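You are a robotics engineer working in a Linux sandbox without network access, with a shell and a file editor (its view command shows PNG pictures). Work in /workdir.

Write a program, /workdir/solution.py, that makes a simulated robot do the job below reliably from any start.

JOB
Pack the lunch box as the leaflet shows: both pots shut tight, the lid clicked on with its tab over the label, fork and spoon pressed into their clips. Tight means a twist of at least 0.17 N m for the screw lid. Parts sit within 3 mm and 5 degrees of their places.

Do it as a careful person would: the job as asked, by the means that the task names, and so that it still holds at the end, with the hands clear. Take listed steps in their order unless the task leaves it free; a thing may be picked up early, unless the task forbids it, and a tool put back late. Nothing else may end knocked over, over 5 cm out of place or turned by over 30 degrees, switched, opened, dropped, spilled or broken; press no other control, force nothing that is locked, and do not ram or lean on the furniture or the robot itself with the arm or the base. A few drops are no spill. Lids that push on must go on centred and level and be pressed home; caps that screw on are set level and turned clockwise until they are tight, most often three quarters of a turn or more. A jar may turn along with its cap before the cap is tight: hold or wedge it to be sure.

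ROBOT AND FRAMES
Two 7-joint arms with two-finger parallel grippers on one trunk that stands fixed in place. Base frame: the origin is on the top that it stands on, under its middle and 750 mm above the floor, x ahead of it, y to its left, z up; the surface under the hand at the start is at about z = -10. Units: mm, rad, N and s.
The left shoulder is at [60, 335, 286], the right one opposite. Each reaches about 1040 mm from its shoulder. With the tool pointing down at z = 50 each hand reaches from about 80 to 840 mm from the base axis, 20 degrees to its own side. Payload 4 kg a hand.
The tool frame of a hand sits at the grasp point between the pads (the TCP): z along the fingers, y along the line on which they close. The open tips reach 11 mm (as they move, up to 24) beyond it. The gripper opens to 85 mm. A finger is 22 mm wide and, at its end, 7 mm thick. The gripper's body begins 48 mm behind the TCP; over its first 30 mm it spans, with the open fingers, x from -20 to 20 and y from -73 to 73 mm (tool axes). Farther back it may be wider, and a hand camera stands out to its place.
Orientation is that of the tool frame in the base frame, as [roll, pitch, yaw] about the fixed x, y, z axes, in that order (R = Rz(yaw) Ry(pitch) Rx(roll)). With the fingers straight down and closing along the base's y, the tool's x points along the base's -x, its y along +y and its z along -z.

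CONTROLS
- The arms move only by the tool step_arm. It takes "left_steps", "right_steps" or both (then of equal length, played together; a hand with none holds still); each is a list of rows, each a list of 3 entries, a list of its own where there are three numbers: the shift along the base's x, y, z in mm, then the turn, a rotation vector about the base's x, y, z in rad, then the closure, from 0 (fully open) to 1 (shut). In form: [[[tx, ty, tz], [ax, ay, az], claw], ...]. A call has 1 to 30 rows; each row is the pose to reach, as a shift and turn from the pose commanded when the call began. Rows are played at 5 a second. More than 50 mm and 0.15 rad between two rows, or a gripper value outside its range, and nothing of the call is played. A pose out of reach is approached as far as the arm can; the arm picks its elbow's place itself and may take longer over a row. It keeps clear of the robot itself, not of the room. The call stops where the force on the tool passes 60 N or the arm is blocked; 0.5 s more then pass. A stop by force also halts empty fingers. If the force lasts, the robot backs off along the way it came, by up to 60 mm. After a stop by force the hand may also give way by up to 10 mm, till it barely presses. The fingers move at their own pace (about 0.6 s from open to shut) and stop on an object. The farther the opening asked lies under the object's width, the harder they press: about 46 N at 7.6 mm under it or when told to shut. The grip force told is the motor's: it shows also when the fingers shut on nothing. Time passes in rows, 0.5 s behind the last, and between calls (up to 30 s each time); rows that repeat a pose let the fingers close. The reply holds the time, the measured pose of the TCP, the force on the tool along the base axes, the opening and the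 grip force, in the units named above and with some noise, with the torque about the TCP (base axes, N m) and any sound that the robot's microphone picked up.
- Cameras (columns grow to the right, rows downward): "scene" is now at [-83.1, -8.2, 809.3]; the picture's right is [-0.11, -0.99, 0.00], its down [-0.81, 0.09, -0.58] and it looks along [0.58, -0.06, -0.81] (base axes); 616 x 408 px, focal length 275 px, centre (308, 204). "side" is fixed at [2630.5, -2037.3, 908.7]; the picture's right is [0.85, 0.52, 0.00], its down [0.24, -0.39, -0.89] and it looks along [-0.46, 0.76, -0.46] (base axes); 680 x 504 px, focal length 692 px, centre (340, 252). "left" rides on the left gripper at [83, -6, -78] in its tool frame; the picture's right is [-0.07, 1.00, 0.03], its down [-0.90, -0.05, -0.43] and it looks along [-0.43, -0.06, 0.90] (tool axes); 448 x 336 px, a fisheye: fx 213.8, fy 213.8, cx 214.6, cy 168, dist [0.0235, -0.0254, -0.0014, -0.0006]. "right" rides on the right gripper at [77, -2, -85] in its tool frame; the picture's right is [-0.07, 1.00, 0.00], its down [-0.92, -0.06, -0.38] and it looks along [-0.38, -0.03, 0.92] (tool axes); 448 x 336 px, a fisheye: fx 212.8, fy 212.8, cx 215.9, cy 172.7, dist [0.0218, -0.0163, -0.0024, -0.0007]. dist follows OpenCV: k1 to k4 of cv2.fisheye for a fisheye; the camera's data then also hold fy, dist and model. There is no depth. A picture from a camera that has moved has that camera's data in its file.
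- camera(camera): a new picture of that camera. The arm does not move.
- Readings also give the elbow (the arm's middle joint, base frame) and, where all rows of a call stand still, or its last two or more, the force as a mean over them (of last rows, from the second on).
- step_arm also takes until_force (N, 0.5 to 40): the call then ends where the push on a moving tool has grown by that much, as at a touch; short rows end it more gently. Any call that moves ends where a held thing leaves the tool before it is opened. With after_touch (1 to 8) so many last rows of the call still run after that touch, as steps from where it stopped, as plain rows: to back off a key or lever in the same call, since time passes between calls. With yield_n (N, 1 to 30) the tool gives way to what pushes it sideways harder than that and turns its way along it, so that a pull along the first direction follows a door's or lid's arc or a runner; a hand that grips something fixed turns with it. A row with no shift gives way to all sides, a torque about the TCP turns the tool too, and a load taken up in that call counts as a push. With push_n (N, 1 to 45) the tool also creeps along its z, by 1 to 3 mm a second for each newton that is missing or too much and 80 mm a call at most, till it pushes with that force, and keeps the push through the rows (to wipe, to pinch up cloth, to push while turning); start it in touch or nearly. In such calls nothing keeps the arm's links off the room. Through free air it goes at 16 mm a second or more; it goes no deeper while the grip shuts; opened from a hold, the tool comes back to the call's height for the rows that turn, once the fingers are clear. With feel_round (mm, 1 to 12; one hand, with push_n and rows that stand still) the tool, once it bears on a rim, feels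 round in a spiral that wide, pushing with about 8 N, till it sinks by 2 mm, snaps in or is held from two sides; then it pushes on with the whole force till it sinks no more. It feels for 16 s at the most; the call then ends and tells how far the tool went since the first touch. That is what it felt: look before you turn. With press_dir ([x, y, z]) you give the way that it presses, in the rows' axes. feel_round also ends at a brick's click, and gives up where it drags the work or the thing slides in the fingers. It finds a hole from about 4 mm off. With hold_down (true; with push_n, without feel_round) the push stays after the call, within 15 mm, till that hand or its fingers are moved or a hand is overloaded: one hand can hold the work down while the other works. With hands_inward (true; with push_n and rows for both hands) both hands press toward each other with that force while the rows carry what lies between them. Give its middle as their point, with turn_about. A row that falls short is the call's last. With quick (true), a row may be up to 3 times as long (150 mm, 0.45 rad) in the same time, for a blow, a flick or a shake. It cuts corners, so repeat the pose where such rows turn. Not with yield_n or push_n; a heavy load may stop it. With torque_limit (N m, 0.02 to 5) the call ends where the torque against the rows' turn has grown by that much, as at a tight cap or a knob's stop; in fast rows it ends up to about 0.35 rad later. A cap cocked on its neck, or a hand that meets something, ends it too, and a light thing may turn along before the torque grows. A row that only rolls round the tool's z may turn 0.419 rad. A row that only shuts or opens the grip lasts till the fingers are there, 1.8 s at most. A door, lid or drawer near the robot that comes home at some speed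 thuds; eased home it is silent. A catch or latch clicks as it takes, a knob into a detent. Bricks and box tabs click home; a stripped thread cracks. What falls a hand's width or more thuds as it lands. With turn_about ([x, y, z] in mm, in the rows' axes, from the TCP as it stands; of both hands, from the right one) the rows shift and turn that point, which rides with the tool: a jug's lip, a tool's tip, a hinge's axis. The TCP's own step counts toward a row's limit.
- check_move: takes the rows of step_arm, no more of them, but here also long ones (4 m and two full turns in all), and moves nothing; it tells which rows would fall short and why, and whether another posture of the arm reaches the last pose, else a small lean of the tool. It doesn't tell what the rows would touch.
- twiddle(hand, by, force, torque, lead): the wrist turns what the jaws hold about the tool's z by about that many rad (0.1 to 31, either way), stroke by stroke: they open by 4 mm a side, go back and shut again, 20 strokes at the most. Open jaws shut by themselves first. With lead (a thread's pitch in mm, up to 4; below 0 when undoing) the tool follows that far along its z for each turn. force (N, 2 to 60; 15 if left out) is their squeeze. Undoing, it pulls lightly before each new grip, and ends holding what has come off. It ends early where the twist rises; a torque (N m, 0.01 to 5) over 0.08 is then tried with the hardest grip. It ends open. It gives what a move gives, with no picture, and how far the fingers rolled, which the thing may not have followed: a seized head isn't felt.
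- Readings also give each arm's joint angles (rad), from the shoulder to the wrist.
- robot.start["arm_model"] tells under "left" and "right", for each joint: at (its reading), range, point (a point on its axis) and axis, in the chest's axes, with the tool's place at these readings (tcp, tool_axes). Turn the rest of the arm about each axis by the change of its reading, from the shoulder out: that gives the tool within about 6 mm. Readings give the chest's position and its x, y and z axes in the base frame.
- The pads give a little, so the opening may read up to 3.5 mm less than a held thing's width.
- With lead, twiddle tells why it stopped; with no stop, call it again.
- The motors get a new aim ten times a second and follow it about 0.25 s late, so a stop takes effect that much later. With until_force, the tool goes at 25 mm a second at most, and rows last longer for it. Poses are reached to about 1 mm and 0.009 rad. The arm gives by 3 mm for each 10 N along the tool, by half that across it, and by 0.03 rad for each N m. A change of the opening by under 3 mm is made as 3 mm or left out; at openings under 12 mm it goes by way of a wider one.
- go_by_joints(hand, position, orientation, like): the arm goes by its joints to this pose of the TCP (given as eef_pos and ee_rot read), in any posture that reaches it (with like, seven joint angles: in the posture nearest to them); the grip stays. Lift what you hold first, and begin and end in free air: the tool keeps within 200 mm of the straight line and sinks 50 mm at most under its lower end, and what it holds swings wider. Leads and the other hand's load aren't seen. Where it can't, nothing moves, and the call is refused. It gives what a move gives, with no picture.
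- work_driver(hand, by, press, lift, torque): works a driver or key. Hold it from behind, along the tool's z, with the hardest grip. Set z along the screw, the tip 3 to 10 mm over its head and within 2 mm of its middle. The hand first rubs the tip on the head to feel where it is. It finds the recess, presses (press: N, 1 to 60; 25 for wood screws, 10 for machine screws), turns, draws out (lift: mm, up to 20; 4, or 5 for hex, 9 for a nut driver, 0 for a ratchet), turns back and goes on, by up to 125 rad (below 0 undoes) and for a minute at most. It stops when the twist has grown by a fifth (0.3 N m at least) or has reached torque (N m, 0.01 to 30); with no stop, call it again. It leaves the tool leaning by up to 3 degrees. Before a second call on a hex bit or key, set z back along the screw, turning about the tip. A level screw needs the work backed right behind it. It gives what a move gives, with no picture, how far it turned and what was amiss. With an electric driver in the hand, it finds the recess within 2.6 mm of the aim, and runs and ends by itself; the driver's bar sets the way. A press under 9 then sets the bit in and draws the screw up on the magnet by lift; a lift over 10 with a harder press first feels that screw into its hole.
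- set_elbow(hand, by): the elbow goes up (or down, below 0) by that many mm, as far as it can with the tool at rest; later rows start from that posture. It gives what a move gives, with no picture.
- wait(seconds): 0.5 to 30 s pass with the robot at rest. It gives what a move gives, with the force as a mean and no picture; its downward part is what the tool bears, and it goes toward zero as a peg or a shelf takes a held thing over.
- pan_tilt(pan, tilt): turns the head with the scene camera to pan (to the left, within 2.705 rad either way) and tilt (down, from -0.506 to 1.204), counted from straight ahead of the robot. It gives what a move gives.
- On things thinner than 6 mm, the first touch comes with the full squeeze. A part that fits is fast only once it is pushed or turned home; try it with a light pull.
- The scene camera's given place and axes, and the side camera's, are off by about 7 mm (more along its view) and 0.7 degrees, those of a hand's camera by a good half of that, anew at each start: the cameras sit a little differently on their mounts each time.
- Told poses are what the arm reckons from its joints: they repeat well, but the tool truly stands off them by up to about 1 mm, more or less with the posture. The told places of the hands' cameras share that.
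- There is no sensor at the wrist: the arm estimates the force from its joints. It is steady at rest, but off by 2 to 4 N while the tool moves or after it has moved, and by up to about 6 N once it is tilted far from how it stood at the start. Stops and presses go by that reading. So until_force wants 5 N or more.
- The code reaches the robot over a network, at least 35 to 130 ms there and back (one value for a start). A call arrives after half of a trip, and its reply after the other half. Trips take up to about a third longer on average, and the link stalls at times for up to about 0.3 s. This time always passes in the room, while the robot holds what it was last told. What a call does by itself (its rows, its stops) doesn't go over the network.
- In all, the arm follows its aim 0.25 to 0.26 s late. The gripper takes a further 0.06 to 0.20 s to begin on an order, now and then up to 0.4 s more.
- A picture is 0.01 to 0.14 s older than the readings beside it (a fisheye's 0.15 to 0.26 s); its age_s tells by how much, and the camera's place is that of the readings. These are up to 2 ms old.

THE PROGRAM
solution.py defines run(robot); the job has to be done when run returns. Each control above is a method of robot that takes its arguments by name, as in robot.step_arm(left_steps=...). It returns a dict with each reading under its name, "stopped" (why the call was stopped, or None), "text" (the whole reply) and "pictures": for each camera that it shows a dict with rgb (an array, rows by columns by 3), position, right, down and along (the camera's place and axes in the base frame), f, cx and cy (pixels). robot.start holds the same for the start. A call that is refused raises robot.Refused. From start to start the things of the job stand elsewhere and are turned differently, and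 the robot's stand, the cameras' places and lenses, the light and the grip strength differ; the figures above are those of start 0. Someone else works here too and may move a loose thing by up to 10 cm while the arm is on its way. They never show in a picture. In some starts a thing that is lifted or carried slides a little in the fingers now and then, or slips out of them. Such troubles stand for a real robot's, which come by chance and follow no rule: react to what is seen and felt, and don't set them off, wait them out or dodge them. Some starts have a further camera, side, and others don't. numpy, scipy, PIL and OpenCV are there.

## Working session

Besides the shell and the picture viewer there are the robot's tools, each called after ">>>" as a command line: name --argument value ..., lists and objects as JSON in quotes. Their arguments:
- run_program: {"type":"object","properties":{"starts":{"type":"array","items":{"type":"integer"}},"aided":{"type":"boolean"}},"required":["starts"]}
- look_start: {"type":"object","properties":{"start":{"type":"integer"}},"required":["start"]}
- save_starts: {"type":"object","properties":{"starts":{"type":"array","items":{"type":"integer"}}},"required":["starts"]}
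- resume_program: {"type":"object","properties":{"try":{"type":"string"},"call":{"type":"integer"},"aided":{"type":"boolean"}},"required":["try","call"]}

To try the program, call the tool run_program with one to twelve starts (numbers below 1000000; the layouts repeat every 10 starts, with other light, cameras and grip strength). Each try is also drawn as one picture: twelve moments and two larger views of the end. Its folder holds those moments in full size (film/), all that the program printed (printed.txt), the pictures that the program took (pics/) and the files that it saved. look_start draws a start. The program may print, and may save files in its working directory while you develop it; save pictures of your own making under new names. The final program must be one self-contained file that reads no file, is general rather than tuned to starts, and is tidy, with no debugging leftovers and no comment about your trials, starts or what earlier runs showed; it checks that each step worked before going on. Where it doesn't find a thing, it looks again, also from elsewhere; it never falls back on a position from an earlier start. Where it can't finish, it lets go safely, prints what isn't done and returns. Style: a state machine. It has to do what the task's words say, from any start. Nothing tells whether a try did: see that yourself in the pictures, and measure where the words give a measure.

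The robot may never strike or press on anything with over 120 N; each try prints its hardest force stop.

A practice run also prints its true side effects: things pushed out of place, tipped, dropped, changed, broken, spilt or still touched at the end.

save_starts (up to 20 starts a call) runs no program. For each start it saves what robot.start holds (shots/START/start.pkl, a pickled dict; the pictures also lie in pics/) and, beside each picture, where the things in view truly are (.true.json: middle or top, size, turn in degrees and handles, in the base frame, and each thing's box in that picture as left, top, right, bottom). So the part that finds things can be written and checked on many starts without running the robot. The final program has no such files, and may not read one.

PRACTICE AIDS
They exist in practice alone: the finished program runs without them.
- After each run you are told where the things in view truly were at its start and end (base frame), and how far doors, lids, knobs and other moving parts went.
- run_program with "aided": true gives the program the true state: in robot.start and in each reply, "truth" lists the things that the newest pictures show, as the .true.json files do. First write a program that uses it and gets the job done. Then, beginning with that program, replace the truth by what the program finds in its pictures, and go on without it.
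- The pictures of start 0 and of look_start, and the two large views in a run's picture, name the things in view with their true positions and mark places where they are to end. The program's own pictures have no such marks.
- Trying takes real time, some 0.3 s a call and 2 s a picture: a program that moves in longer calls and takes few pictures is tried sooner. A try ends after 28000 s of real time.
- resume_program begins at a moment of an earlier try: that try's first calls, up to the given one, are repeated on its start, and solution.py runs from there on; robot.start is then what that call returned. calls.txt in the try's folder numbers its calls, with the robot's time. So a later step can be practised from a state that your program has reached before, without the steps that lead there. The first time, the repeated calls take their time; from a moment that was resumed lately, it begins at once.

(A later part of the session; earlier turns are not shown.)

```bash
cd /workdir && cat src/c_kinds.py
```

```text
# ---------------------------------------------------------------------------
# The parts of the set, as coloured convex bodies at scale 1; the scale is measured.
# Each origin lies on the part's underside. The box's x points to the right of
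# someone who faces the label.
# ---------------------------------------------------------------------------

def prism(half_x, half_y, radius, *heights):
    return np.vstack([rounded(half_x, half_y, radius, z) for z in heights])


def ellipse(middle, half_x, half_y, z):
    return turned((1, z)) * (half_x, half_y, 1) + (middle, 0, 0)


RIM, FLOOR, WALL = 51.0, 3.8, 2.3
BOX_X, BOX_Y = 107.9, 74.8
PITCH = 4.0  # of the screw lid's thread
POT = turned((19.3, 0), (22.1, 24), (20.2, 35))
CUTLERY = ("fork", "spoon")
HANDLE = block((-38, 43), (-5.5, 5.5), (0, 8))
SHAPES = {
    "box": [("teal", prism(BOX_X, BOX_Y, 8, FLOOR, RIM))],
    "long divider": [("yellow", block((-104.5, 104.5), (-1.4, 1.4), (0, 38)))],
    "short divider": [("green", block((-71.5, 71.5), (-1.4, 1.4), (0, 38)))],
    "raisin pot": [("orange", POT), ("dark", turned((18.5, 35)))],
    "dip pot": [(None, POT), ("white", turned((20, 35)))],
    "screw lid": [("red", turned((24, 0), (24, 11.2)))],
    "snap lid": [("blue", turned((23.8, 0), (23.9, 11.3)))],
    "baking cup": [("pink", turned((19.5, 0), (26.7, 21.3)))],
    "quiche": [("crust", turned((18, 0), (23.5, 22), (23.5, 25.2)))],
    "clementine": [("orange", turned(*[(25 * np.sin(a) ** 0.23, 19 * (1 - np.cos(a)))
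                                      for a in np.linspace(0.2, PI - 0.2, 11)]))],
    "ice pack": [("ice", np.vstack([prism(25.3, 25.3, 5.5, 3.5, 20.9),
                                    prism(21.8, 21.8, 2, 0, 24.4)]))]
    + [("white", apply(level((0, 0, 24.6), k * PI / 3), block((-14, 14), (-1.2, 1.2), (0,))))
       for k in range(3)],
    "box lid": [("teal", prism(110.5, 77.2, 10, 0, 11)),
                ("white", block((-37.3, 37.3), (-6.5, 6.5), (12, 27.4)))]
    + [(colour, block((x - 4.2, x + 4.2), (y - 9, y + 9), (12, 22)))
       for colour, y in (("yellow", -44), ("purple", 44)) for x in (-47.3, 0)],
    "fork": [("yellow", HANDLE),
             ("yellow", np.vstack([block((43,), (-5.5, 5.5), (5, 8)),
                                   block((52,), (-10.4, 10.4), (5, 8)),
                                   block((82,), (-9, 9), (6, 8))]))],
    "spoon": [("purple", HANDLE),
              ("purple", np.vstack([ellipse(61.5, 19.7, 14.1, 8), ellipse(61.5, 13, 9, 3)]))],
}


# period: the turn after which the part looks the same; 0 if it is round.
# width: across the fingers; held: their opening on it; shut: the first and the last opening to ask
# for a hold; loose: the one to let it go; tips: their height over its underside; offsets: where
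# along it to take it.
# entry: how far it goes into its seat; push: the force in N for that, 0 if it is only set down.
# top, spread: where the tips press on it and their opening then; drag: whether it may be dragged;
# inside: the opening at which the fingers fill it.
Handling = namedtuple("Handling", "period width held shut loose tips offsets entry push top spread drag inside",
                      defaults=(0, 0, False, 0))
HANDLING = {
    "box": Handling(PI, 0, 0, (), 0, 0, (), 0, 0),
    "long divider": Handling(PI, 3, 2, (0, 0), 14, 20, (12, -12, 55, -55), 47, 10, 38),
    "short divider": Handling(PI, 3, 2, (0, 0), 14, 20, (19, -19, 48, -48), 47, 10, 38),
    "raisin pot": Handling(0, 44, 44, (43, 40), 48.5, 13, (0,), 0, 0, 34.7, 30, True),
    "dip pot": Handling(0, 44, 44, (43.3, 40), 48.5, 13, (0,), 0, 0, 34.7, 30, True),
    "screw lid": Handling(0, 48, 47, (41, 41), 53, 3.5, (0,), 9, 7, 11, 28, True),
    "snap lid": Handling(0, 48, 47, (41, 41), 53, 3.5, (0,), 9, 12, 11, 28, True),
    "baking cup": Handling(0, 53, 37, (37, 37), 47, 6, (0,), 0, 0, 2, 0, True, 19),
    "quiche": Handling(0, 47, 44, (44, 42.5), 49, 14, (0,), 0, 0),
    "clementine": Handling(0, 50, 48, (47.3, 45), 52, 12, (0,), 0, 0),
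    "ice pack": Handling(PI, 51, 51, (47.5, 47.5), 55, 15, (0,), 0, 0, 24.4, 24, True),
    "box lid": Handling(2 * PI, 13, 12, (0, 0), 28, 14, (0,), 8, 10, 27.4),
    "fork": Handling(2 * PI, 11, 10, (0, 0), 20, 1, (0,), 6, 8, 8),
    "spoon": Handling(2 * PI, 11, 10, (0, 0), 20, 1, (0,), 6, 8, 8),
}


class Part:
    """A part with its place on its base, which is another part or else the box."""

    def __init__(self, kind, place, yaw=0.0, base=None, fastening=None, proud=0.0):
        self.kind, self.how = kind, HANDLING[kind]
        self.place, self.yaw, self.base = np.array(place, float), yaw, base
        self.fastening, self.proud = fastening, proud  # proud: its height until it is fastened
        self.pose = self.home = None  # in the base frame: where it is, and where it last stood on the board
        self.packed = self.fast = self.astray = False
        self.tries = self.corrections = 0
        self.snaps = 0  # how many had been heard when it was set on its seat


def leaflet():
    """The parts in the order and at the places that the leaflet shows."""
    left, right, front, back = -70.5, 70.5, -36.5, 36.5
    dividers = [Part("long divider", (0, 0, FLOOR), fastening="slot", proud=7)]
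    dividers += [Part("short divider", (x, 0, FLOOR), PI / 2, fastening="slot", proud=7) for x in (-35, 35)]
    pots = [Part("raisin pot", (left, front, FLOOR)), Part("dip pot", (left, back, FLOOR))]
    caps = [Part("screw lid", (0, 0, 26.2), base=pots[0], fastening="screw", proud=6),
            Part("snap lid", (0, 0, 26), base=pots[1], fastening="snap", proud=5.5)]
    cups = [Part("baking cup", (0, y, FLOOR)) for y in (front, back)]
    quiches = [Part("quiche", (0, 0, 2.6), base=cup) for cup in cups]
    sides = [Part("ice pack", (right, front, FLOOR)), Part("clementine", (right, back, FLOOR))]
    lid = Part("box lid", (0, 0, 43.5), fastening="snap", proud=1.5)
    cutlery = [Part(kind, (-23.5, y, 15.9), base=lid, fastening="snap", proud=1.5)
               for kind, y in (("fork", -44), ("spoon", 44))]
    return dividers + pots + caps + cups + quiches + sides + [lid] + cutlery


def grain(image):
    """The edges of an image as two channels that hold their strength and doubled direction."""
    slope = cv2.Sobel(image, cv2.CV_32F, 1, 0) + 1j * cv2.Sobel(image, cv2.CV_32F, 0, 1)
    doubled = np.atleast_3d(slope ** 2).sum(2)
    return np.dstack([doubled.real, doubled.imag])


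def top_view(views, colour, grid, heights):
    """Three channels over a level grid: where the colour shows at two heights, and the edges at
    the upper one. Steep views count most."""
    total, seen = 0, 0.01
    for view in views:
        low, high = (view.project(grid + z * UP) for z in heights)
        weight = sample(view.clear, low) * sample(view.clear, high) * unit(view.eye - grid)[..., 2] ** 4
        mask = np.minimum(sample(view.mask(colour), low), sample(view.mask(colour), high))
        edges = grain(np.log(sample(view.rgb, high) + 0.1))
        total = total + weight[..., None] * np.dstack([mask, edges / (norm(edges)[..., None] + 1)])
        seen = seen + weight[..., None]
    return np.float32(total / seen)


def search(shape, period, views, frame, spans, count):
    """The best (score, pose) at which the shape may stand, within the spans along a level frame."""
    radius = max(norm(corners[:, :2]).max() for _, corners in shape)
    cell = 5.0 if radius > 120 else 2.5
    yaws = np.arange(0, period, 1.6 * cell / radius) if period else [0]
    half, middle = int(radius / cell) + 5, np.intp(np.array(spans) / cell)
    xs, ys = np.meshgrid(*(np.arange(-n - half, n + half + 1) * cell for n in middle))
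    scores = np.zeros((len(yaws), *(2 * middle[::-1] + 1)), np.float32)
    colours = [colour for colour in dict(shape) if colour]
    for colour in colours:
        bodies = [corners for c, corners in shape if c == colour]
        z = np.vstack(bodies)[:, 2]
        layer = top_view(views, colour, apply(frame, np.dstack([xs, ys, 0 * xs])),
                         z.min() + np.ptp(z) * np.array([0.3, 0.92]))
        for score, yaw in zip(scores, yaws):
            inside = np.zeros((2 * half + 1,) * 2, np.uint8)
            for corners in bodies:
                flat = apply(level((0, 0, 0), yaw), corners)[:, :2] / cell + half
                cv2.fillConvexPoly(inside, cv2.convexHull(np.int32(np.round(flat * 8))), 1, shift=3)
            away = cv2.distanceTransform(1 - inside, cv2.DIST_L2, 3)
            ring, edges = (away > 1.2) & (away < 4.4), grain(np.float32(inside))
            pattern = np.dstack([inside / inside.sum() - ring / ring.sum(), edges / norm(edges).sum()])
            score += cv2.matchTemplate(layer, np.float32(pattern), cv2.TM_CCORR) / (2 * len(colours))
    best, found = scores.max(0), []
    for _ in range(count):
        row, column = np.unravel_index(best.argmax(), best.shape)
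        place = np.r_[((column, row) - middle) * cell, 0]
        found.append((float(best[row, column]), frame @ level(place, yaws[scores[:, row, column].argmax()])))
        cv2.circle(best, (int(column), int(row)), 15, -1, -1)
    return found
```

```bash
cd /workdir && cat src/e_hand.py src/f_bench.py
```

```text
# ---------------------------------------------------------------------------
# The arms
# ---------------------------------------------------------------------------

class Trouble(Exception):
    """A step did not go as it should."""


class Link:
    """The robot, with its newest readings and a count of the snaps that it has heard."""

    def __init__(self, robot):
        self.robot, self.readings, self.snaps = robot, dict(robot.start), 0

    def call(self, control, **arguments):
        try:
            reply = getattr(self.robot, control)(**arguments)
        except self.robot.Refused as refusal:
            raise Trouble(f"{control} was refused: {refusal}")
        self.readings.update(reply)
        for line in reply.get("text", "").splitlines():
            self.snaps += line.startswith("heard") and ("snap" in line or "click" in line)
        return reply


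def tip_reach(gap):
    """How far the finger tips lie beyond the TCP at this opening."""
    return np.sqrt(57.5 ** 2 - (gap / 2 - 5.5) ** 2) - 33.0


def gripper(gap):
    """The gripper as convex bodies in the tool frame; the two pads come first."""
    y, z = gap / 2, tip_reach(gap)

    def bar(half_width, *section):
        return np.array([(x, y + out, z - up) for x in (-half_width, half_width) for out, up in section])

    pad = prism(11, 18.75, 4.8, y, y + 6.6)[:, [0, 2, 1]] + (0, 0, z - 18.75)
    bracket = bar(7.5, (6.6, 4), (9.7, 6.2), (13.5, 11), (13.5, 46), (6.6, 46))
    knuckle = np.vstack([bar(19.5, (1.5, 44.5), (7.5, 38.5), (11.7, 40.3), (13.5, 44.5), (13.5, 50)),
                         block((-19.5, 19.5), (6, 20), (-83, -72))])
    lever = np.vstack([bar(14, (13, 45), (31, 45), (31, 57)), block((-14, 14), (25, 68), (-85,))])
    palm = block((-38, 38), (-40, 40), (-140, -65))
    return [body * (1, side, 1) for body in (pad, bracket, knuckle, lever) for side in (1, -1)] + [palm]


def centred(held, period):
    """The pose in the tool frame that a part takes as the fingers shut on it."""
    skew = wrap(yaw_of(held), PI / 2) if period else 0
    held = nudged(held, np.r_[0, 0, 0, 0, 0, -skew])
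    held[1, 3] = 0
    return held


@lru_cache(maxsize=None)
def skin(gap):
    """Points all over the gripper and its camera, in the tool frame."""
    camera = block((38, 78, 118), (-32, 0, 32), (-120, -58))
    points = [np.linspace(body[:, None], body[None], 9).reshape(-1, 3) for body in gripper(gap) + [camera]]
    points = np.vstack(points)
    return points[np.unique(np.round(points / (2, 1, 2)), axis=0, return_index=True)[1]]


class Hand:
    OPEN = 85.0
    NEAREST = 245.0  # from shoulder to wrist, with the elbow fully bent
    STIFFNESS = np.array([1, 1, 1, 1, 0.25, 0.25, 0.25]) * 1e6  # of the joints, in N mm / rad

    def __init__(self, link, side):
        self.link, self.side = link, side
        self.sign = 1 if side == "left" else -1
        self.model = link.readings["arm_model"][side]
        joints = np.array(self.model["point"], float)
        self.shoulder = np.r_[joints[0, :2], joints[1, 2]] + link.readings["chest position"]
        self.length = norm(joints[3] - joints[1]) + norm(joints[5] - joints[3])
        self.wrist = norm(self.model["tcp"] - joints[5])
        self.asked = min(self.gap, self.OPEN)
        self.mount_error, self.balance = np.eye(4), np.ones(3)
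        self.unloaded, self.strain = 0.0, np.zeros(6)

    def read(self, name):
        return np.array(self.link.readings[f"{self.side}_{name}"], float)

    @property
    def tcp(self):
        return pose(self.read("eef_pos"), Rotation.from_euler("xyz", self.read("ee_rot")).as_rotvec())

    @property
    def gap(self):
        return float(self.read("finger_gap"))

    @property
    def squeeze(self):
        return float(self.read("finger_force"))

    @property
    def push(self):
        return self.read("ft_force")[2] - self.unloaded

    def look(self):
        time.sleep(0.35)  # a picture is older than its readings
        picture = self.link.call("camera", camera=self.side)["pictures"][self.side]
        view = View(picture, self.mount_error, self.balance)
        view.tcp, view.gap, view.squeeze = self.tcp, self.gap, self.squeeze
        view.fingers = [apply(self.tcp, body) for body in gripper(self.gap)]
        view.clear = view.lit * (1 - view.cover(view.fingers, 2))
        return view

    def balance_white(self, views):
        """The gripper is grey."""
        grey = np.mean([view.rgb[view.cover(view.fingers, -6) * view.lit > 0.5].mean(0) for view in views], 0)
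        self.balance = self.balance * grey.mean() / grey

    # Reach

    def spare_reach(self, T):
        distance = norm(T[:3, 3] - self.wrist * T[:3, 2] - self.shoulder)
        return min(self.length - distance, distance - self.NEAREST)

    def within_reach(self, T):
        """The pose, shifted along the line from the shoulder as far as it has to be."""
        out = np.r_[unit((T[:3, 3] - self.shoulder)[:2]), 0]
        shifted = [pose(d * out) @ T for d in sorted(range(-400, 101, 5), key=abs)]
        return next((S for S in shifted if self.spare_reach(S) > 15), T)

    def bearing(self, place):
        return np.arctan2(place[1] - self.shoulder[1], place[0] - self.shoulder[0])

    def winding(self, T):
        """About how far the last joint stands from its middle at this pose, anticlockwise."""
        return wrap(yaw_of(T) - self.bearing(T[:3, 3]))

    def above(self, place, winding=0.0):
        return self.within_reach(hand_pose(place, self.bearing(place) + winding))

    def round_trip(self):
        """Windings from which the camera sees a place from all sides, the nearest first."""
        return np.array([2.3, 0.8, -0.8, -2.3]) * (1 if self.winding(self.tcp) > 0 else -1)

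    def effort(self, T):
        """A cost that grows as the pose nears the end of the arm's reach or of its last joint."""
        spare, winding = min(self.spare_reach(T), self.spare_reach(raised(T, 70))), abs(self.winding(T))
        return 0.4 * winding ** 2 + 200 * max(winding - 2.5, 0) + 3 * ramp(spare, 150, 0) + 5 * max(20 - spare, 0)

    @property
    def home(self):
        return self.above(self.shoulder + (500, self.sign * 170, 0))

    def swing(self, T):
        """Goes by the joints, into the posture nearest to elbow up and last joint at its middle."""
        self.link.call("go_by_joints", hand=self.side, position=T[:3, 3].tolist(), like=[0, 0.55, 0, 1.2, 0, 1.4, 0],
                       orientation=Rotation.from_matrix(T[:3, :3]).as_euler("xyz").tolist())

    def straighten(self):
        try:
            self.swing(self.home)
        except Trouble as trouble:
            print(trouble)
            self.park()

    # Moves through the air

    def rows(self, steps, **options):
        """Plays these steps from the present aim; gives why the call was stopped, or ''."""
        claw = float(np.clip(1 - self.asked / self.OPEN, 0, 1))
        rows = [[list(map(float, s[:3])), list(map(float, s[3:])), claw] for s in steps]
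        reply = self.link.call("step_arm", **{f"{self.side}_steps": rows}, **options)
        if reply["stopped"]:
            self.strain = np.zeros(6)
        return reply["stopped"] or ""

    def line(self, step, count, **options):
        count = int(np.clip(np.ceil(count), 1, 30))
        return self.rows([np.array(step, float) * (k + 1) / count for k in range(count)], **options)

    def path(self, goals, pace):
        """Poses that lead through the goals, never turning the last joint across its end."""
        poses, now = [], self.tcp
        wound = -self.sign * self.read("joint angles")[6]
        wound += wrap(self.winding(now) - wound)
        for goal in goals:
            spin = self.winding(goal) - wound + self.bearing(goal[:3, 3]) - self.bearing(now[:3, 3])
            if abs(wrap(spin)) < 0.2 and norm((goal - now)[:2, 3]) < 30:
                spin = wrap(spin)
            step = difference(nudged(now, np.r_[0, 0, 0, 0, 0, spin]), goal)
            lean = level((0, 0, 0), -spin)[:3, :3] @ step[3:]
            rows = max(norm(step[:3]) / pace, (abs(spin) + norm(lean)) / 0.145)
            speeds = np.r_[0.4, np.ones(max(int(np.ceil(rows - 0.8)), 0)), 0.4]
            for t in np.cumsum(speeds) / speeds.sum():
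                poses.append(nudged(nudged(now, t * np.r_[step[:3], lean]), np.r_[0, 0, 0, 0, 0, t * spin]))
            wound += spin - self.bearing(goal[:3, 3]) + self.bearing(now[:3, 3])
            now = goal
        return poses

    def go(self, *goals, gap=None, pace=45):
        """Through free air along these poses."""
        self.asked = self.asked if gap is None else gap
        poses, origin = self.path(goals, pace), self.tcp
        while poses:
            stopped = self.rows([difference(origin, T) for T in poses[:21]])
            if stopped and "left the tool" not in stopped:
                raise Trouble(f"the {self.side} arm was stopped: {stopped}")
            if stopped:
                misses = [difference(self.tcp, T) * LEVERS for T in poses[:21]]
                reached = int(np.argmin(norm(np.array(misses))))
                origin, poses = self.tcp, poses[reached:]
            else:
                origin, poses = poses[:21][-1], poses[21:]
        miss = difference(self.tcp, goals[-1])
        if norm(miss[:3]) > 15 or norm(miss[3:]) > 0.08:
            raise Trouble(f"the {self.side} arm fell short by {norm(miss[:3]):.0f} mm")

    def travel(self, goal, height, gap=None, pace=45):
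        """To the goal, crossing at this height at least."""
        ends = [at_height(T, height) for T in (self.tcp, goal) if T[2, 3] < height - 3]
        if gap is not None and self.tcp[2, 3] < height - 25:
            self.go(ends.pop(0), pace=20)
        self.go(*ends, goal, gap=gap, pace=pace)

    def park(self):
        if norm((self.home - self.tcp)[:3, 3]) > 20:
            self.travel(self.home, max(min(self.tcp[2, 3] + 80, 170), 130), self.OPEN)

    def settle(self, goal):
        """Takes out the small error that a move leaves."""
        for _ in range(3):
            miss = difference(self.tcp, goal)
            if norm(miss[:3]) < 0.5 and norm(miss[3:]) < 0.005:
                break
            self.line(miss, max(norm(miss[:3]) / 10, norm(miss[3:]) / 0.1))

    def set_gap(self, gap):
        self.asked = gap
        self.rows(np.zeros((3, 6)))

    def grip(self, first, last):
        """Shuts to the first opening, and then anew a little further each time till it feels a hold."""
        for gap in np.arange(first, last - 0.1, -0.7):
            if gap < first:
                self.set_gap(first + 4)
            self.set_gap(gap)
            if self.squeeze > 1.2:
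                break

    # Moves in touch

    def lower(self, goal, pace=5.0, force=8):
        """Straight to the goal, unless it is stopped twice at one place; tells whether it was."""
        self.unloaded = self.read("ft_force")[2]
        for _ in range(4):
            before = self.tcp
            step = difference(before, goal)
            if "force" not in self.line(step, norm(step[:3]) / pace, until_force=force):
                return False
            if norm((self.tcp - before)[:3, 3]) < 2:
                break
            pace = min(pace, 2)
        return True

    def touch(self, lowest):
        """Comes to rest on what lies below; gives the height of the finger tips there."""
        if self.lower(lowest, 2.5, 6):
            self.press(6, lowest[2, 3])
        if self.tcp[2, 3] < lowest[2, 3] + 1.5:
            raise Trouble(f"the {self.side} fingers met nothing")
        return self.tcp[2, 3] - tip_reach(self.gap)

    def give(self):
        """The step of the aim that adds a newton of push straight down and none sideways."""
        T, place, columns = pose(self.link.readings["chest position"]), self.tcp[:3, 3], []
        for point, axis, angle in zip(np.array(self.model["point"]), np.array(self.model["axis"]),
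                                      self.read("joint angles") - self.model["at"]):
            turning = T[:3, :3] @ axis
            columns.append(np.r_[np.cross(turning, place - apply(T, point)), turning])
            T = T @ pose(point, angle * axis) @ pose(-point)
        jacobian = np.array(columns).T
        return -jacobian @ (jacobian[2] / self.STIFFNESS) - (0, 0, 0.28, 0, 0, 0)

    def press(self, force, lowest):
        """From a touch, pushes down till the force is reached, a snap is heard or the TCP is
        at the lowest height."""
        snaps = self.link.snaps
        for _ in range(12):
            missing, before = force - self.push, self.push
            if missing < 1.5 or self.link.snaps > snaps or self.tcp[2, 3] < lowest:
                break
            step = self.give() * min(0.9 * missing, 12)
            self.strain += step
            self.line(step, -step[2] / 2.5)
            # Where the work gave way, the arm did not bend as the step had allowed for.
            spare = step - self.give() * (self.push - before)
            if spare[2] < -2.5 and self.strain.any():
                self.strain -= spare
                self.line(-spare * (1, 1, 0, 1, 1, 1), 1)

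    def ease_off(self, lift=0.0):
        """Takes the push away as it was built up, and then rises."""
        back, self.strain = -self.strain, np.zeros(6)
        steps = list(np.linspace(0, back, int(back[2] / 6) + 2)[1:])
        goal = raised(self.tcp, lift)
        if self.rows(steps + [back + (0, 0, min(h, lift), 0, 0, 0) for h in np.arange(4, lift + 4, 4)]) and lift:
            self.go(goal, pace=10)


# ---------------------------------------------------------------------------
# What is known of the board and the things on it
# ---------------------------------------------------------------------------

class Relief:
    """The heights of the obstacles about a place, each widened by several margins."""

    CELL, SIZE = 0.5, 640
    MARGINS = {0: 6.0, 1: 2.0, 3: 2.0, 6: 0.7, 10: 0.2}  # with the cost of each mm by which one is entered

    def __init__(self, middle, ground, bodies):
        self.middle = middle[:2]
        heights = np.full((self.SIZE, self.SIZE), ground + 1.5, np.float32)
        for corners in sorted(bodies, key=lambda corners: corners[:, 2].max()):
            cv2.fillConvexPoly(heights, cv2.convexHull(self.cells(corners)), corners[:, 2].max())
        self.layers = np.dstack([
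            cv2.dilate(heights, cv2.getStructuringElement(cv2.MORPH_ELLIPSE, (int(2 * m / self.CELL) + 1,) * 2))
            for m in self.MARGINS])

    def cells(self, points):
        return np.int32(np.round((points[:, :2] - self.middle) / self.CELL + self.SIZE / 2))

    def overlaps(self, T, gaps):
        """For each margin, how much higher the hand would have to be at these openings."""
        points = apply(T, np.vstack([skin(round(gap)) for gap in gaps]))
        columns, rows = self.cells(points).clip(0, self.SIZE - 1).T
        return (self.layers[rows, columns] - points[:, 2:]).max(0).clip(0)

    def crowding(self, T, gaps):
        return self.overlaps(T, gaps).clip(0, 30) @ list(self.MARGINS.values())


class Bench:
    SEEN = 0.42  # the least merit of a fit at which a thing counts as seen

    def __init__(self):
        self.parts = leaflet()
        self.lid = next(part for part in self.parts if part.kind == "box lid")
        self.box, self.scale = None, 1.02
        self.rear = None  # the leaflet leans back from behind this y of the box's first place
        self.first_place = None

    @property
    def ground(self):
        return self.box[2, 3]

    @property
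    def cruise(self):
        """The height of the TCP at which an empty hand clears everything."""
        return self.ground + 112

    @property
    def skyline(self):
        """The height of the highest thing on the board."""
        return self.ground + (72 if self.lid.packed else RIM) * self.scale

    def beside(self, left, height):
        """A place over the box's long axis, so far to the robot's left."""
        return apply(self.box, (left * np.sign(self.box[1, 0]), 0, height))

    def bodies(self, kind, T):
        return [(colour, apply(T, corners * self.scale)) for colour, corners in SHAPES[kind]]

    def solids(self, kind, T):
        return [corners for _, corners in self.bodies(kind, T)]

    def known(self):
        return [part for part in self.parts if part.pose is not None]

    def rider(self, part):
        """The part that sits on this one, if any."""
        return next((other for other in self.parts if other.packed and other.base is part), None)

    def goal(self, part):
        base = self.box if part.base is None else part.base.pose
        return base @ level(part.place * self.scale, part.yaw)

    def error(self, part):
        """The step from where the part is to the nearest of its goals that look alike."""
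        goal, period = self.goal(part), part.how.period
        turn = wrap(yaw_of(goal) - yaw_of(part.pose), period) if period else 0
        return np.r_[(goal - part.pose)[:2, 3], 0, 0, 0, turn]

    def is_off(self, part):
        """Whether a packed part is worth correcting; less so once that has been tried."""
        if "divider" in part.kind:
            return abs(self.error(part)[:3] @ part.pose[:3, 1]) > 1.8 + 0.35 * part.corrections
        if "lid" in part.kind or part.fast or (self.lid.packed and part.base is not self.lid):
            return False
        error = self.error(part) + (self.error(part.base) if part.kind == "quiche" else 0)
        allowed = min((1.5 if part.how.drag else 2.2) + 0.35 * part.corrections + 0.4 * bool(self.rider(part)), 3)
        return norm(error[:2]) > allowed or abs(np.degrees(error[5])) > 1.6 * allowed

    def in_sight(self, part):
        rider = self.rider(part)
        covered = part.base is not self.lid if self.lid.packed else rider and rider.fastening
        return part.packed and not covered

    def forget(self, part):
        while self.rider(part):
            self.forget(self.rider(part))
        part.pose, part.packed, part.fast, part.astray = None, False, False, True

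    def turn_up(self, part, T):
        """Notes where a part was found. It stays astray unless it stands on the board or about at its goal."""
        part.pose, standing = T, level(np.r_[T[:2, 3], self.ground], yaw_of(T))
        part.home = standing if part.home is None else part.home
        if tilt_of(T) > 0.14:
            return
        if part.base is None or part.base.packed:
            error, height = self.error(part), T[2, 3] - self.goal(part)[2, 3]
            near = norm(error * LEVERS) < 7 if part.fastening else norm(error[:2]) < 18
            part.packed = near and abs(height) < part.proud + 4
        if part.packed:
            part.pose, part.astray = at_height(standing, T[2, 3] - height + np.clip(height, 0, part.proud)), False
        elif abs(T[2, 3] - self.ground - 1) < 3.5 and not self.over_box(T):
            part.pose, part.home, part.astray = standing, standing, False

    def move_box(self, box):
        for part in self.parts:
            if part.packed:
                part.pose = box @ inverse(self.box) @ part.pose
        self.box = box

    def move_part(self, part, T):
        """A lid takes along what it sits on."""
        if part.packed and part is self.lid:
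            self.move_box(T @ inverse(part.pose) @ self.box)
        elif part.packed and "lid" in part.kind:
            part.base.pose = level(np.r_[T[:2, 3], part.base.pose[2, 3]])
        part.pose = T

    def lies_on(self, kind, T, place):
        outline = cv2.convexHull(np.float32(np.vstack(self.solids(kind, T))[:, :2]))
        return cv2.pointPolygonTest(outline, (float(place[0]), float(place[1])), True) > -3

    def over_box(self, T):
        return self.lies_on("box", self.box, T[:3, 3])

    def walls(self):
        """The walls of the box as (pose, corners); y is across each."""
        walls = []
        for k, (half, out) in enumerate(((BOX_X, BOX_Y), (BOX_Y, BOX_X)) * 2):
            T = self.box @ level((0, 0, 0), k * PI / 2) @ pose((0, out * self.scale, 0))
            walls.append((T, apply(T, block((-half, half), (-WALL, 0), (0, RIM)) * self.scale)))
        return walls

    def screens(self, view, T):
        """The walls and dividers that stand between the camera and a part."""
        dividers = [(part.pose, self.solids(part.kind, part.pose)[0])
                    for part in self.parts if part.packed and "divider" in part.kind]
        between = []
        for wall, corners in self.walls() + dividers:
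            eye, part = apply(inverse(wall), [view.eye, T[:3, 3]])[:, 1]
            if eye * part < 0 and abs(part) > 8 and T[2, 3] < corners[:, 2].max() - 15:
                between.append(corners)
        return between

    def mirrors(self, view):
        """The walls whose outside is seen at so flat an angle that it takes the colour of the board."""
        eyes = [(apply(inverse(wall), view.eye), wall, corners) for wall, corners in self.walls()]
        return [np.vstack([corners, corners + 8 * wall[:3, 1]])
                for eye, wall, corners in eyes if 0.01 < eye[1] / eye[2] < 0.25]

    def relief(self, T, without):
        """What a hand may meet near T, apart from one part."""
        bodies = [corners for _, corners in self.walls()] + [apply(self.box, prism(BOX_X, BOX_Y, 8, FLOOR + 1.5))]
        bodies += [apply(self.first_place, block((-260, 260), (self.rear + z / 2, self.rear + 200), (z + 20,)))
                   for z in range(0, 260, 20)]
        for part in self.known():
            if part is not without:
                bodies += self.solids(part.kind, part.pose)
        return Relief(T[:3, 3], self.ground, bodies)

    def mark_leaflet(self):
        corners = np.vstack([c for part in self.known() for c in self.solids(part.kind, part.pose)])
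        self.first_place, self.rear = self.box, apply(inverse(self.box), corners)[:, 1].max() + 12

    def headroom(self, place):
        """The place at a height where a hand may turn without meeting the leaflet."""
        behind = apply(inverse(self.first_place), place)[1] - self.rear
        return np.r_[place[:2], self.ground + max(125, 205 + 2 * behind)]

    # Measuring

    def calibrate(self, views, with_scale):
        """Fits the box at its known height and the way a camera really sits on its hand.
        Gives the box's pose, the scale and the camera's error."""
        def build(x, view):
            shift = view.camera @ inverse(view.told @ pose(x[4:7], x[7:]))
            return [("teal", apply(shift @ self.box @ level((*x[:2], 0), x[2]), SHAPES["box"][0][1] * x[3]))]

        fit = Fit(build, [0, 0, 0, self.scale, 0, 0, 0, 0, 0, 0],
                  [10, 10, 0.1, 0.03 * with_scale, 3, 3, 5, 0.006, 0.006, 0.006],
                  views, (14, 10, 6, 3, 2, 2), self.mirrors)
        if fit.merit < 0.55:
            raise Trouble("a camera's views of the box do not agree")
        return self.box @ level((*fit.x[:2], 0), fit.x[2]), fit.x[3], pose(fit.x[4:7], fit.x[7:])

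    def refine(self, kind, T, views, hidden=(), leeway=5.0):
        """The merit and the pose of a thing that lies near T."""
        turn = 0.016 * leeway * bool(HANDLING[kind].period)
        lift, pitch = (3, 0.05) if kind in CUTLERY and not self.over_box(T) else (0, 0)
        fit = Fit(lambda x, view: self.bodies(kind, T @ pose(x[:3], x[3:])), np.zeros(6),
                  (leeway, leeway, lift, 0, pitch, turn), views, (8, 4, 2, 2),
                  lambda view: list(hidden) + (self.mirrors(view) if kind == "box" else self.screens(view, T)))
        return fit.merit, T @ pose(fit.x[:3], fit.x[3:])

    def guesses(self, kind, views, frame, spans, count):
        return search(self.bodies(kind, np.eye(4)), HANDLING[kind].period, views, frame, spans, count)

    def candidates(self, kind, views, guesses, hidden=()):
        """The (rank, pose) of those guesses at which a fit sees the thing, best first."""
        found = []
        for score, T in guesses:
            steep = sorted(views, key=lambda view: -view.sight(T[:3, 3]))[:4]
            for turn in (0, PI / 2) if kind == "ice pack" else (0,):
                if score > 0.12:
                    merit, fitted = self.refine(kind, T @ level((0, 0, 0), turn), steep, hidden)
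                    found += [(merit + score, fitted)] * int(merit > self.SEEN)
        return sorted(found, key=first_item, reverse=True)

    def find_near(self, kind, T, views, span, hidden=()):
        """The pose of a thing within the span about T, turned as little as may be; or None."""
        period = HANDLING[kind].period
        guesses = self.guesses(kind, views, level(T[:3, 3], yaw_of(T)), (span, span), 2)
        for _, found in self.candidates(kind, views, guesses, hidden):
            turn = yaw_of(found) - yaw_of(T)
            return found @ level((0, 0, 0), (wrap(turn, period) if period else 0) - turn)
        return None

    def track(self, kind, T, views, span, hidden=()):
        """The pose of a thing that should still lie at T, or else within the span; or None.
        A single view says little along some directions, so it has to show a shift clearly."""
        merit, found = self.refine(kind, T, views, hidden)
        if len(views) == 1:
            steady = self.refine(kind, T, views, hidden, 0.25)
            merit, found = steady if steady[0] > max(merit - 0.15, 0.6) else (merit, found)
        return found if merit > 0.6 else self.find_near(kind, T, views, span, hidden)

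    def track_box(self, views, hidden=()):
        kind, T = ("box lid", self.lid.pose) if self.lid.packed else ("box", self.box)
        found = self.track(kind, T, views, 120, hidden)
        if found is None:
            raise Trouble("the box is not where it was")
        self.move_box(found @ inverse(T) @ self.box)

    def track_part(self, part, views, hidden=()):
        """Measures a packed part anew; tells whether it is there."""
        rider = self.rider(part)
        hidden = list(hidden) + (self.solids(rider.kind, rider.pose) if rider else [])
        found = part.pose if part is self.lid else self.track(part.kind, part.pose, views, 15, hidden)
        if found is not None:
            self.move_part(part, found)
        return found is not None

    def in_hand(self, kind, held, first, now):
        """The pose of a part in the tool frame, from how it has slid between two views; None if it is gone."""
        def fit(view):
            return Fit(lambda x, view: self.bodies(kind, view.tcp @ pose(x[:3], x[3:]) @ held),
                       np.zeros(6), (3, 1, 3, 0, 0.05, 0.01), [view], (12, 6, 3, 2, 2))

        before, after = fit(first), fit(now)
        if now.gap < first.gap - 2.2 or (now.squeeze < 0.8 and after.merit < 0.4 and after.tint < 0.5):
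            return None
        across = np.r_[np.cross(unit(held[:3, 3] - apply(inverse(now.tcp), now.eye)), (0, 1, 0)), 0, 0, 0]
        slide = min(abs(across @ after.x), abs(across @ (after.x - before.x)))
        clear = after.merit > 0.65 and slide > (1.5 if before.merit > 0.65 else 4)
        return pose(after.x[:3], after.x[3:]) @ held if clear and kind in ("box lid", *CUTLERY) else held

    def is_taken(self, T):
        return self.over_box(T) or any(self.lies_on(part.kind, part.pose, T[:3, 3]) for part in self.known())

    def take_stock(self, views):
        """Gives each part that has no place the best candidate that is not something else."""
        for count in (3, 20):
            found, wanted = [], [part for part in self.parts if part.pose is None and not part.astray]
            for kind in sorted({part.kind for part in wanted}):
                guesses = self.guesses(kind, views, raised(self.box, 6 * (kind in CUTLERY)), (470, 260), count)
                guesses = [(score, T) for score, T in guesses if not self.is_taken(T)][:6]
                found += [(rank, kind, T) for rank, T in self.candidates(kind, views, guesses)]
            for _, kind, T in sorted(found, key=first_item, reverse=True):
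                part = next((part for part in wanted if part.kind == kind and part.pose is None), None)
                if part and not self.is_taken(T):
                    part.pose = part.home = T
```

```bash
cd /workdir && cat src/g_stray.py src/z_run.py
```

```text
# ---------------------------------------------------------------------------
# Finding a part that has fallen and may lie in any way
# ---------------------------------------------------------------------------

def notches(xs, zs):
    return block(xs, (0,), zs), ((0, 1, 0), (0, -1, 0))


# Where the outline does not tell top from bottom: points on fine details, and the sides that show them.
DETAILS = {"long divider": notches((-35, 35), (24, 28, 32)), "short divider": notches((0,), (6, 10, 14)),
           "screw lid": (turned((20, 0)), (-UP,)), "snap lid": (turned((20, 0)), (-UP,)),
           "clementine": (turned((1.5, 38)), (UP,)), "ice pack": (turned((4, 24.6)), (UP,))}


def middle_of(kind):
    corners = np.vstack([corners for _, corners in SHAPES[kind]])
    return (corners.min(0) + corners.max(0)) / 2


@lru_cache(maxsize=None)
def patches(kind):
    """For each colour, points all over the part about its middle, with normals as long as their
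    share of the surface. Further colours show from above only."""
    random, main, result = np.random.default_rng(0), SHAPES[kind][0][0], {}
    for colour in dict(SHAPES[kind]):
        hulls = [ConvexHull(corners, qhull_options="QJ") for c, corners in SHAPES[kind] if c == colour]
        faces = np.vstack([hull.points[hull.simplices] for hull in hulls])
        normals = np.vstack([hull.equations[:, :3] for hull in hulls])
        areas = norm(np.cross(faces[:, 1] - faces[:, 0], faces[:, 2] - faces[:, 0]))
        run = np.cumsum(areas * ((normals[:, 2] > 0.5) | (colour == main)))
        count, weight = (120, 4) if colour == main else (12, 0.3)
        k = np.searchsorted(run, (np.arange(count) + 0.5) / count * run[-1])
        points = np.einsum("nk,nkj->nj", random.dirichlet((1, 1, 1), count), faces[k])
        result.setdefault(colour or "white", (points - middle_of(kind), normals[k] * weight / count))
    return result


class Hunt:
    """The signs of a part in some views, without those that known things account for."""

    FOUND = 0.6  # the least rank

    def __init__(self, bench, kind, views):
        self.bench, self.kind, self.views = bench, kind, views
        self.origin = pose(-middle_of(kind) * bench.scale)
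        known = [corners for part in bench.known() if bench.in_sight(part) or not part.packed
                 for corners in bench.solids(part.kind, part.pose)]
        known += bench.solids("box", bench.box) * (kind == "box lid")
        self.signs = {}
        for view in views:
            covers = [view.cover([corners], 2) * view.clear > 0 for corners in known]
            for colour in patches(kind):
                mask, free = view.mask(colour), view.clear.copy()
                for cover in covers:
                    free[cover] *= mask[cover].sum() < 0.4 * cover.sum()
                around = cv2.blur(mask * free, (101, 101)) / (cv2.blur(free, (101, 101)) + 0.01)
                self.signs[view, colour] = (mask - np.maximum(around, 0.3)) * free

    def spots(self):
        """The places on the board, likeliest first, at which the part's colour shows from all sides."""
        bench, colour, total, seen = self.bench, next(iter(patches(self.kind))), 0, 0.5
        axes = np.arange(0, 80, 6), np.arange(-260, bench.rear + 30, 5), np.arange(-480, 481, 5)
        grid = apply(bench.first_place, np.stack(np.meshgrid(*axes, indexing="ij")[::-1], -1))
        flat = grid.reshape(-1, len(axes[2]), 3)
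        for view in self.views:
            weight = view.sight(flat)
            total, seen = total + weight * sample(self.signs[view, colour], view.project(flat)), seen + weight
        score = gaussian_filter((total / seen).clip(0).reshape(grid.shape[:3]) ** 2, 2)
        for _ in range(3):
            place = grid.reshape(-1, 3)[score.argmax()]
            score[norm((grid - place)[..., :2]) < 70] = 0
            yield place

    def scores(self, places, turns):
        total = 0
        for colour, (points, normals) in patches(self.kind).items():
            world = places[:, None] + self.bench.scale * points @ turns.transpose(0, 2, 1)
            for view in self.views:
                facing = (np.einsum("mi,mij->mj", unit(view.eye - places), turns) @ normals.T).clip(0)
                total = total + (facing * sample(self.signs[view, colour], view.project(world))).sum(1)
        return total / len(self.views)

    def guesses(self, place, random):
        """Poses of the part's middle: many at random, of which ever fewer are improved ever more finely."""
        size = norm(next(iter(patches(self.kind).values()))[0]).max()
        places = place + random.normal(0, 10 + size / 4, (1536, 3)) * (1, 1, 0.6)
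        turns = Rotation.from_quat(random.normal(size=(1536, 4))).as_matrix()
        scores = self.scores(places, turns)
        for count, step in ((256, 8), (128, 6), (64, 4), (32, 3), (16, 2), (8, 1)):
            best = np.argsort(-scores)[:count]
            places, turns, scores = places[best], turns[best], scores[best]
            for _ in range(int(200 / np.sqrt(count))):
                shifted = places + random.normal(0, step, (count, 3))
                tipped = turns @ Rotation.from_rotvec(random.normal(0, step, (count, 3)) / (20, size, size)).as_matrix()
                tried = self.scores(shifted, tipped)
                better = tried > scores
                places[better], turns[better], scores[better] = shifted[better], tipped[better], tried[better]
        return [pose(place, Rotation.from_matrix(turn).as_rotvec()) for place, turn in zip(places, turns)]

    def refine(self, T):
        def build(x, view):
            moved = T @ pose(x[:3], x[3:])
            bodies = self.bench.bodies(self.kind, moved @ self.origin)
            main, from_above = bodies[0][0], unit(view.eye - T[:3, 3]) @ T[:3, 2] > 0.6
            return [((colour or "white") if colour == main or (main and from_above) else None, corners)
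                    for colour, corners in bodies]

        fit = Fit(build, np.zeros(6), (5, 5, 5, 0.2, 0.2, 0.2), self.views, (8, 5, 3, 2),
                  lambda view: self.bench.screens(view, T))
        T = T @ pose(fit.x[:3], fit.x[3:])
        return fit.merit + self.scores(T[None, :3, 3], T[None, :3, :3])[0], T

    def detail(self, T):
        """How clearly the fine details show where they would be; 0 if no view could see them."""
        points, sides = DETAILS[self.kind]
        points, shown = apply(T @ self.origin, points * self.bench.scale), []
        for view in self.views:
            pixels = view.project(points)[None]
            free = sample(view.clear * (1 - view.cover(self.bench.screens(view, T), 3)), pixels) > 0.9
            if (np.array(sides) @ T[:3, :3].T @ unit(view.eye - points.mean(0))).max() > 0.3 and free.mean() > 0.3:
                plain = cv2.medianBlur(np.uint8(view.rgb * 200), 13) / np.float32(200)
                fine = norm(cv2.GaussianBlur(np.log(view.rgb + 0.1) - np.log(plain + 0.1), (0, 0), 0.8))
                shown.append(sample(cv2.dilate(fine, np.ones((3, 3))), pixels)[free].mean() - 0.0)
        return np.median(shown or 0)

    def near(self, place, random):
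        """The rank and the pose of the part, if it lies near the place."""
        guesses = self.guesses(place, random)[:3]
        rank, T = max(map(self.refine, guesses), key=first_item)
        flipped = [T @ pose(turn=turn) for turn in ((PI, 0, 0), (0, PI, 0), (0, 0, PI))]
        if self.kind in DETAILS:
            T = max(T, flipped[0], key=lambda T: self.detail(T) + 0.01 * T[2, 2])
        else:
            rank, T = max([(rank, T), *map(self.refine, flipped)], key=first_item)
        return rank, T @ self.origin


def holds(kind, scale):
    """The ways to take a part from any side, as (cost, handling, pose of the TCP in the part's frame)."""
    how, corners = HANDLING[kind], SHAPES[kind][kind == "box lid"][1]
    height, steps = np.ptp(corners[:, 2]), np.arange(0, 6.2, PI / 2 if how.period else PI / 12)
    spins = steps[::2] if how.width < 20 else steps
    ways = [(how, hand_pose((0, 0, 0), spin) @ pose(turn=(0, pitch, 0))) for spin in spins for pitch in steps]
    if kind in DETAILS and kind != "clementine":  # also from top to bottom
        upright = how._replace(width=height, held=height, shut=(height - 4,) * 2, loose=height + 6)
        ways += [(upright, level((0, 0, 0), spin) @ pose(turn=(roll, 0, 0)))
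                 for spin in steps for roll in (PI / 2, -PI / 2)]
    for how, R in ways:
        x, y, z = apply(inverse(R), corners * scale).T
        widest = abs(y - y.mean()) > np.ptp(y) / 2 - 0.2
        offsets = np.linspace(-0.8, 0.8, 5) * (np.ptp(x) / 2 - 12) if np.ptp(x) > 70 else (0,)
        for offset, bite in product(offsets, (12, 8, 5, 2)):
            place = x[widest].mean() + offset, y.mean(), z[widest].min() + bite - tip_reach(how.held * scale)
            yield 60 / bite + abs(offset) / 10, how, R @ pose(place)


def second_hold(kind, scale, first, gap):
    """The hold from the part's top that keeps clear of the hand with the first hold."""
    taken, options = cKDTree(apply(first, np.vstack([skin(round(gap)), skin(round(gap) + 20)]))), []
    for cost, how, hold in holds(kind, scale):
        if hold[2, 2] < -0.99:
            fingers = apply(hold, np.vstack([skin(round(how.held)), skin(round(how.width) + 14)]))
            options.append((cost - 5 * min(taken.query(fingers, distance_upper_bound=10)[0].min(), 10), hold))
    return min(options, key=first_item)[1]


def run(robot):
    Packer(robot).run()
```

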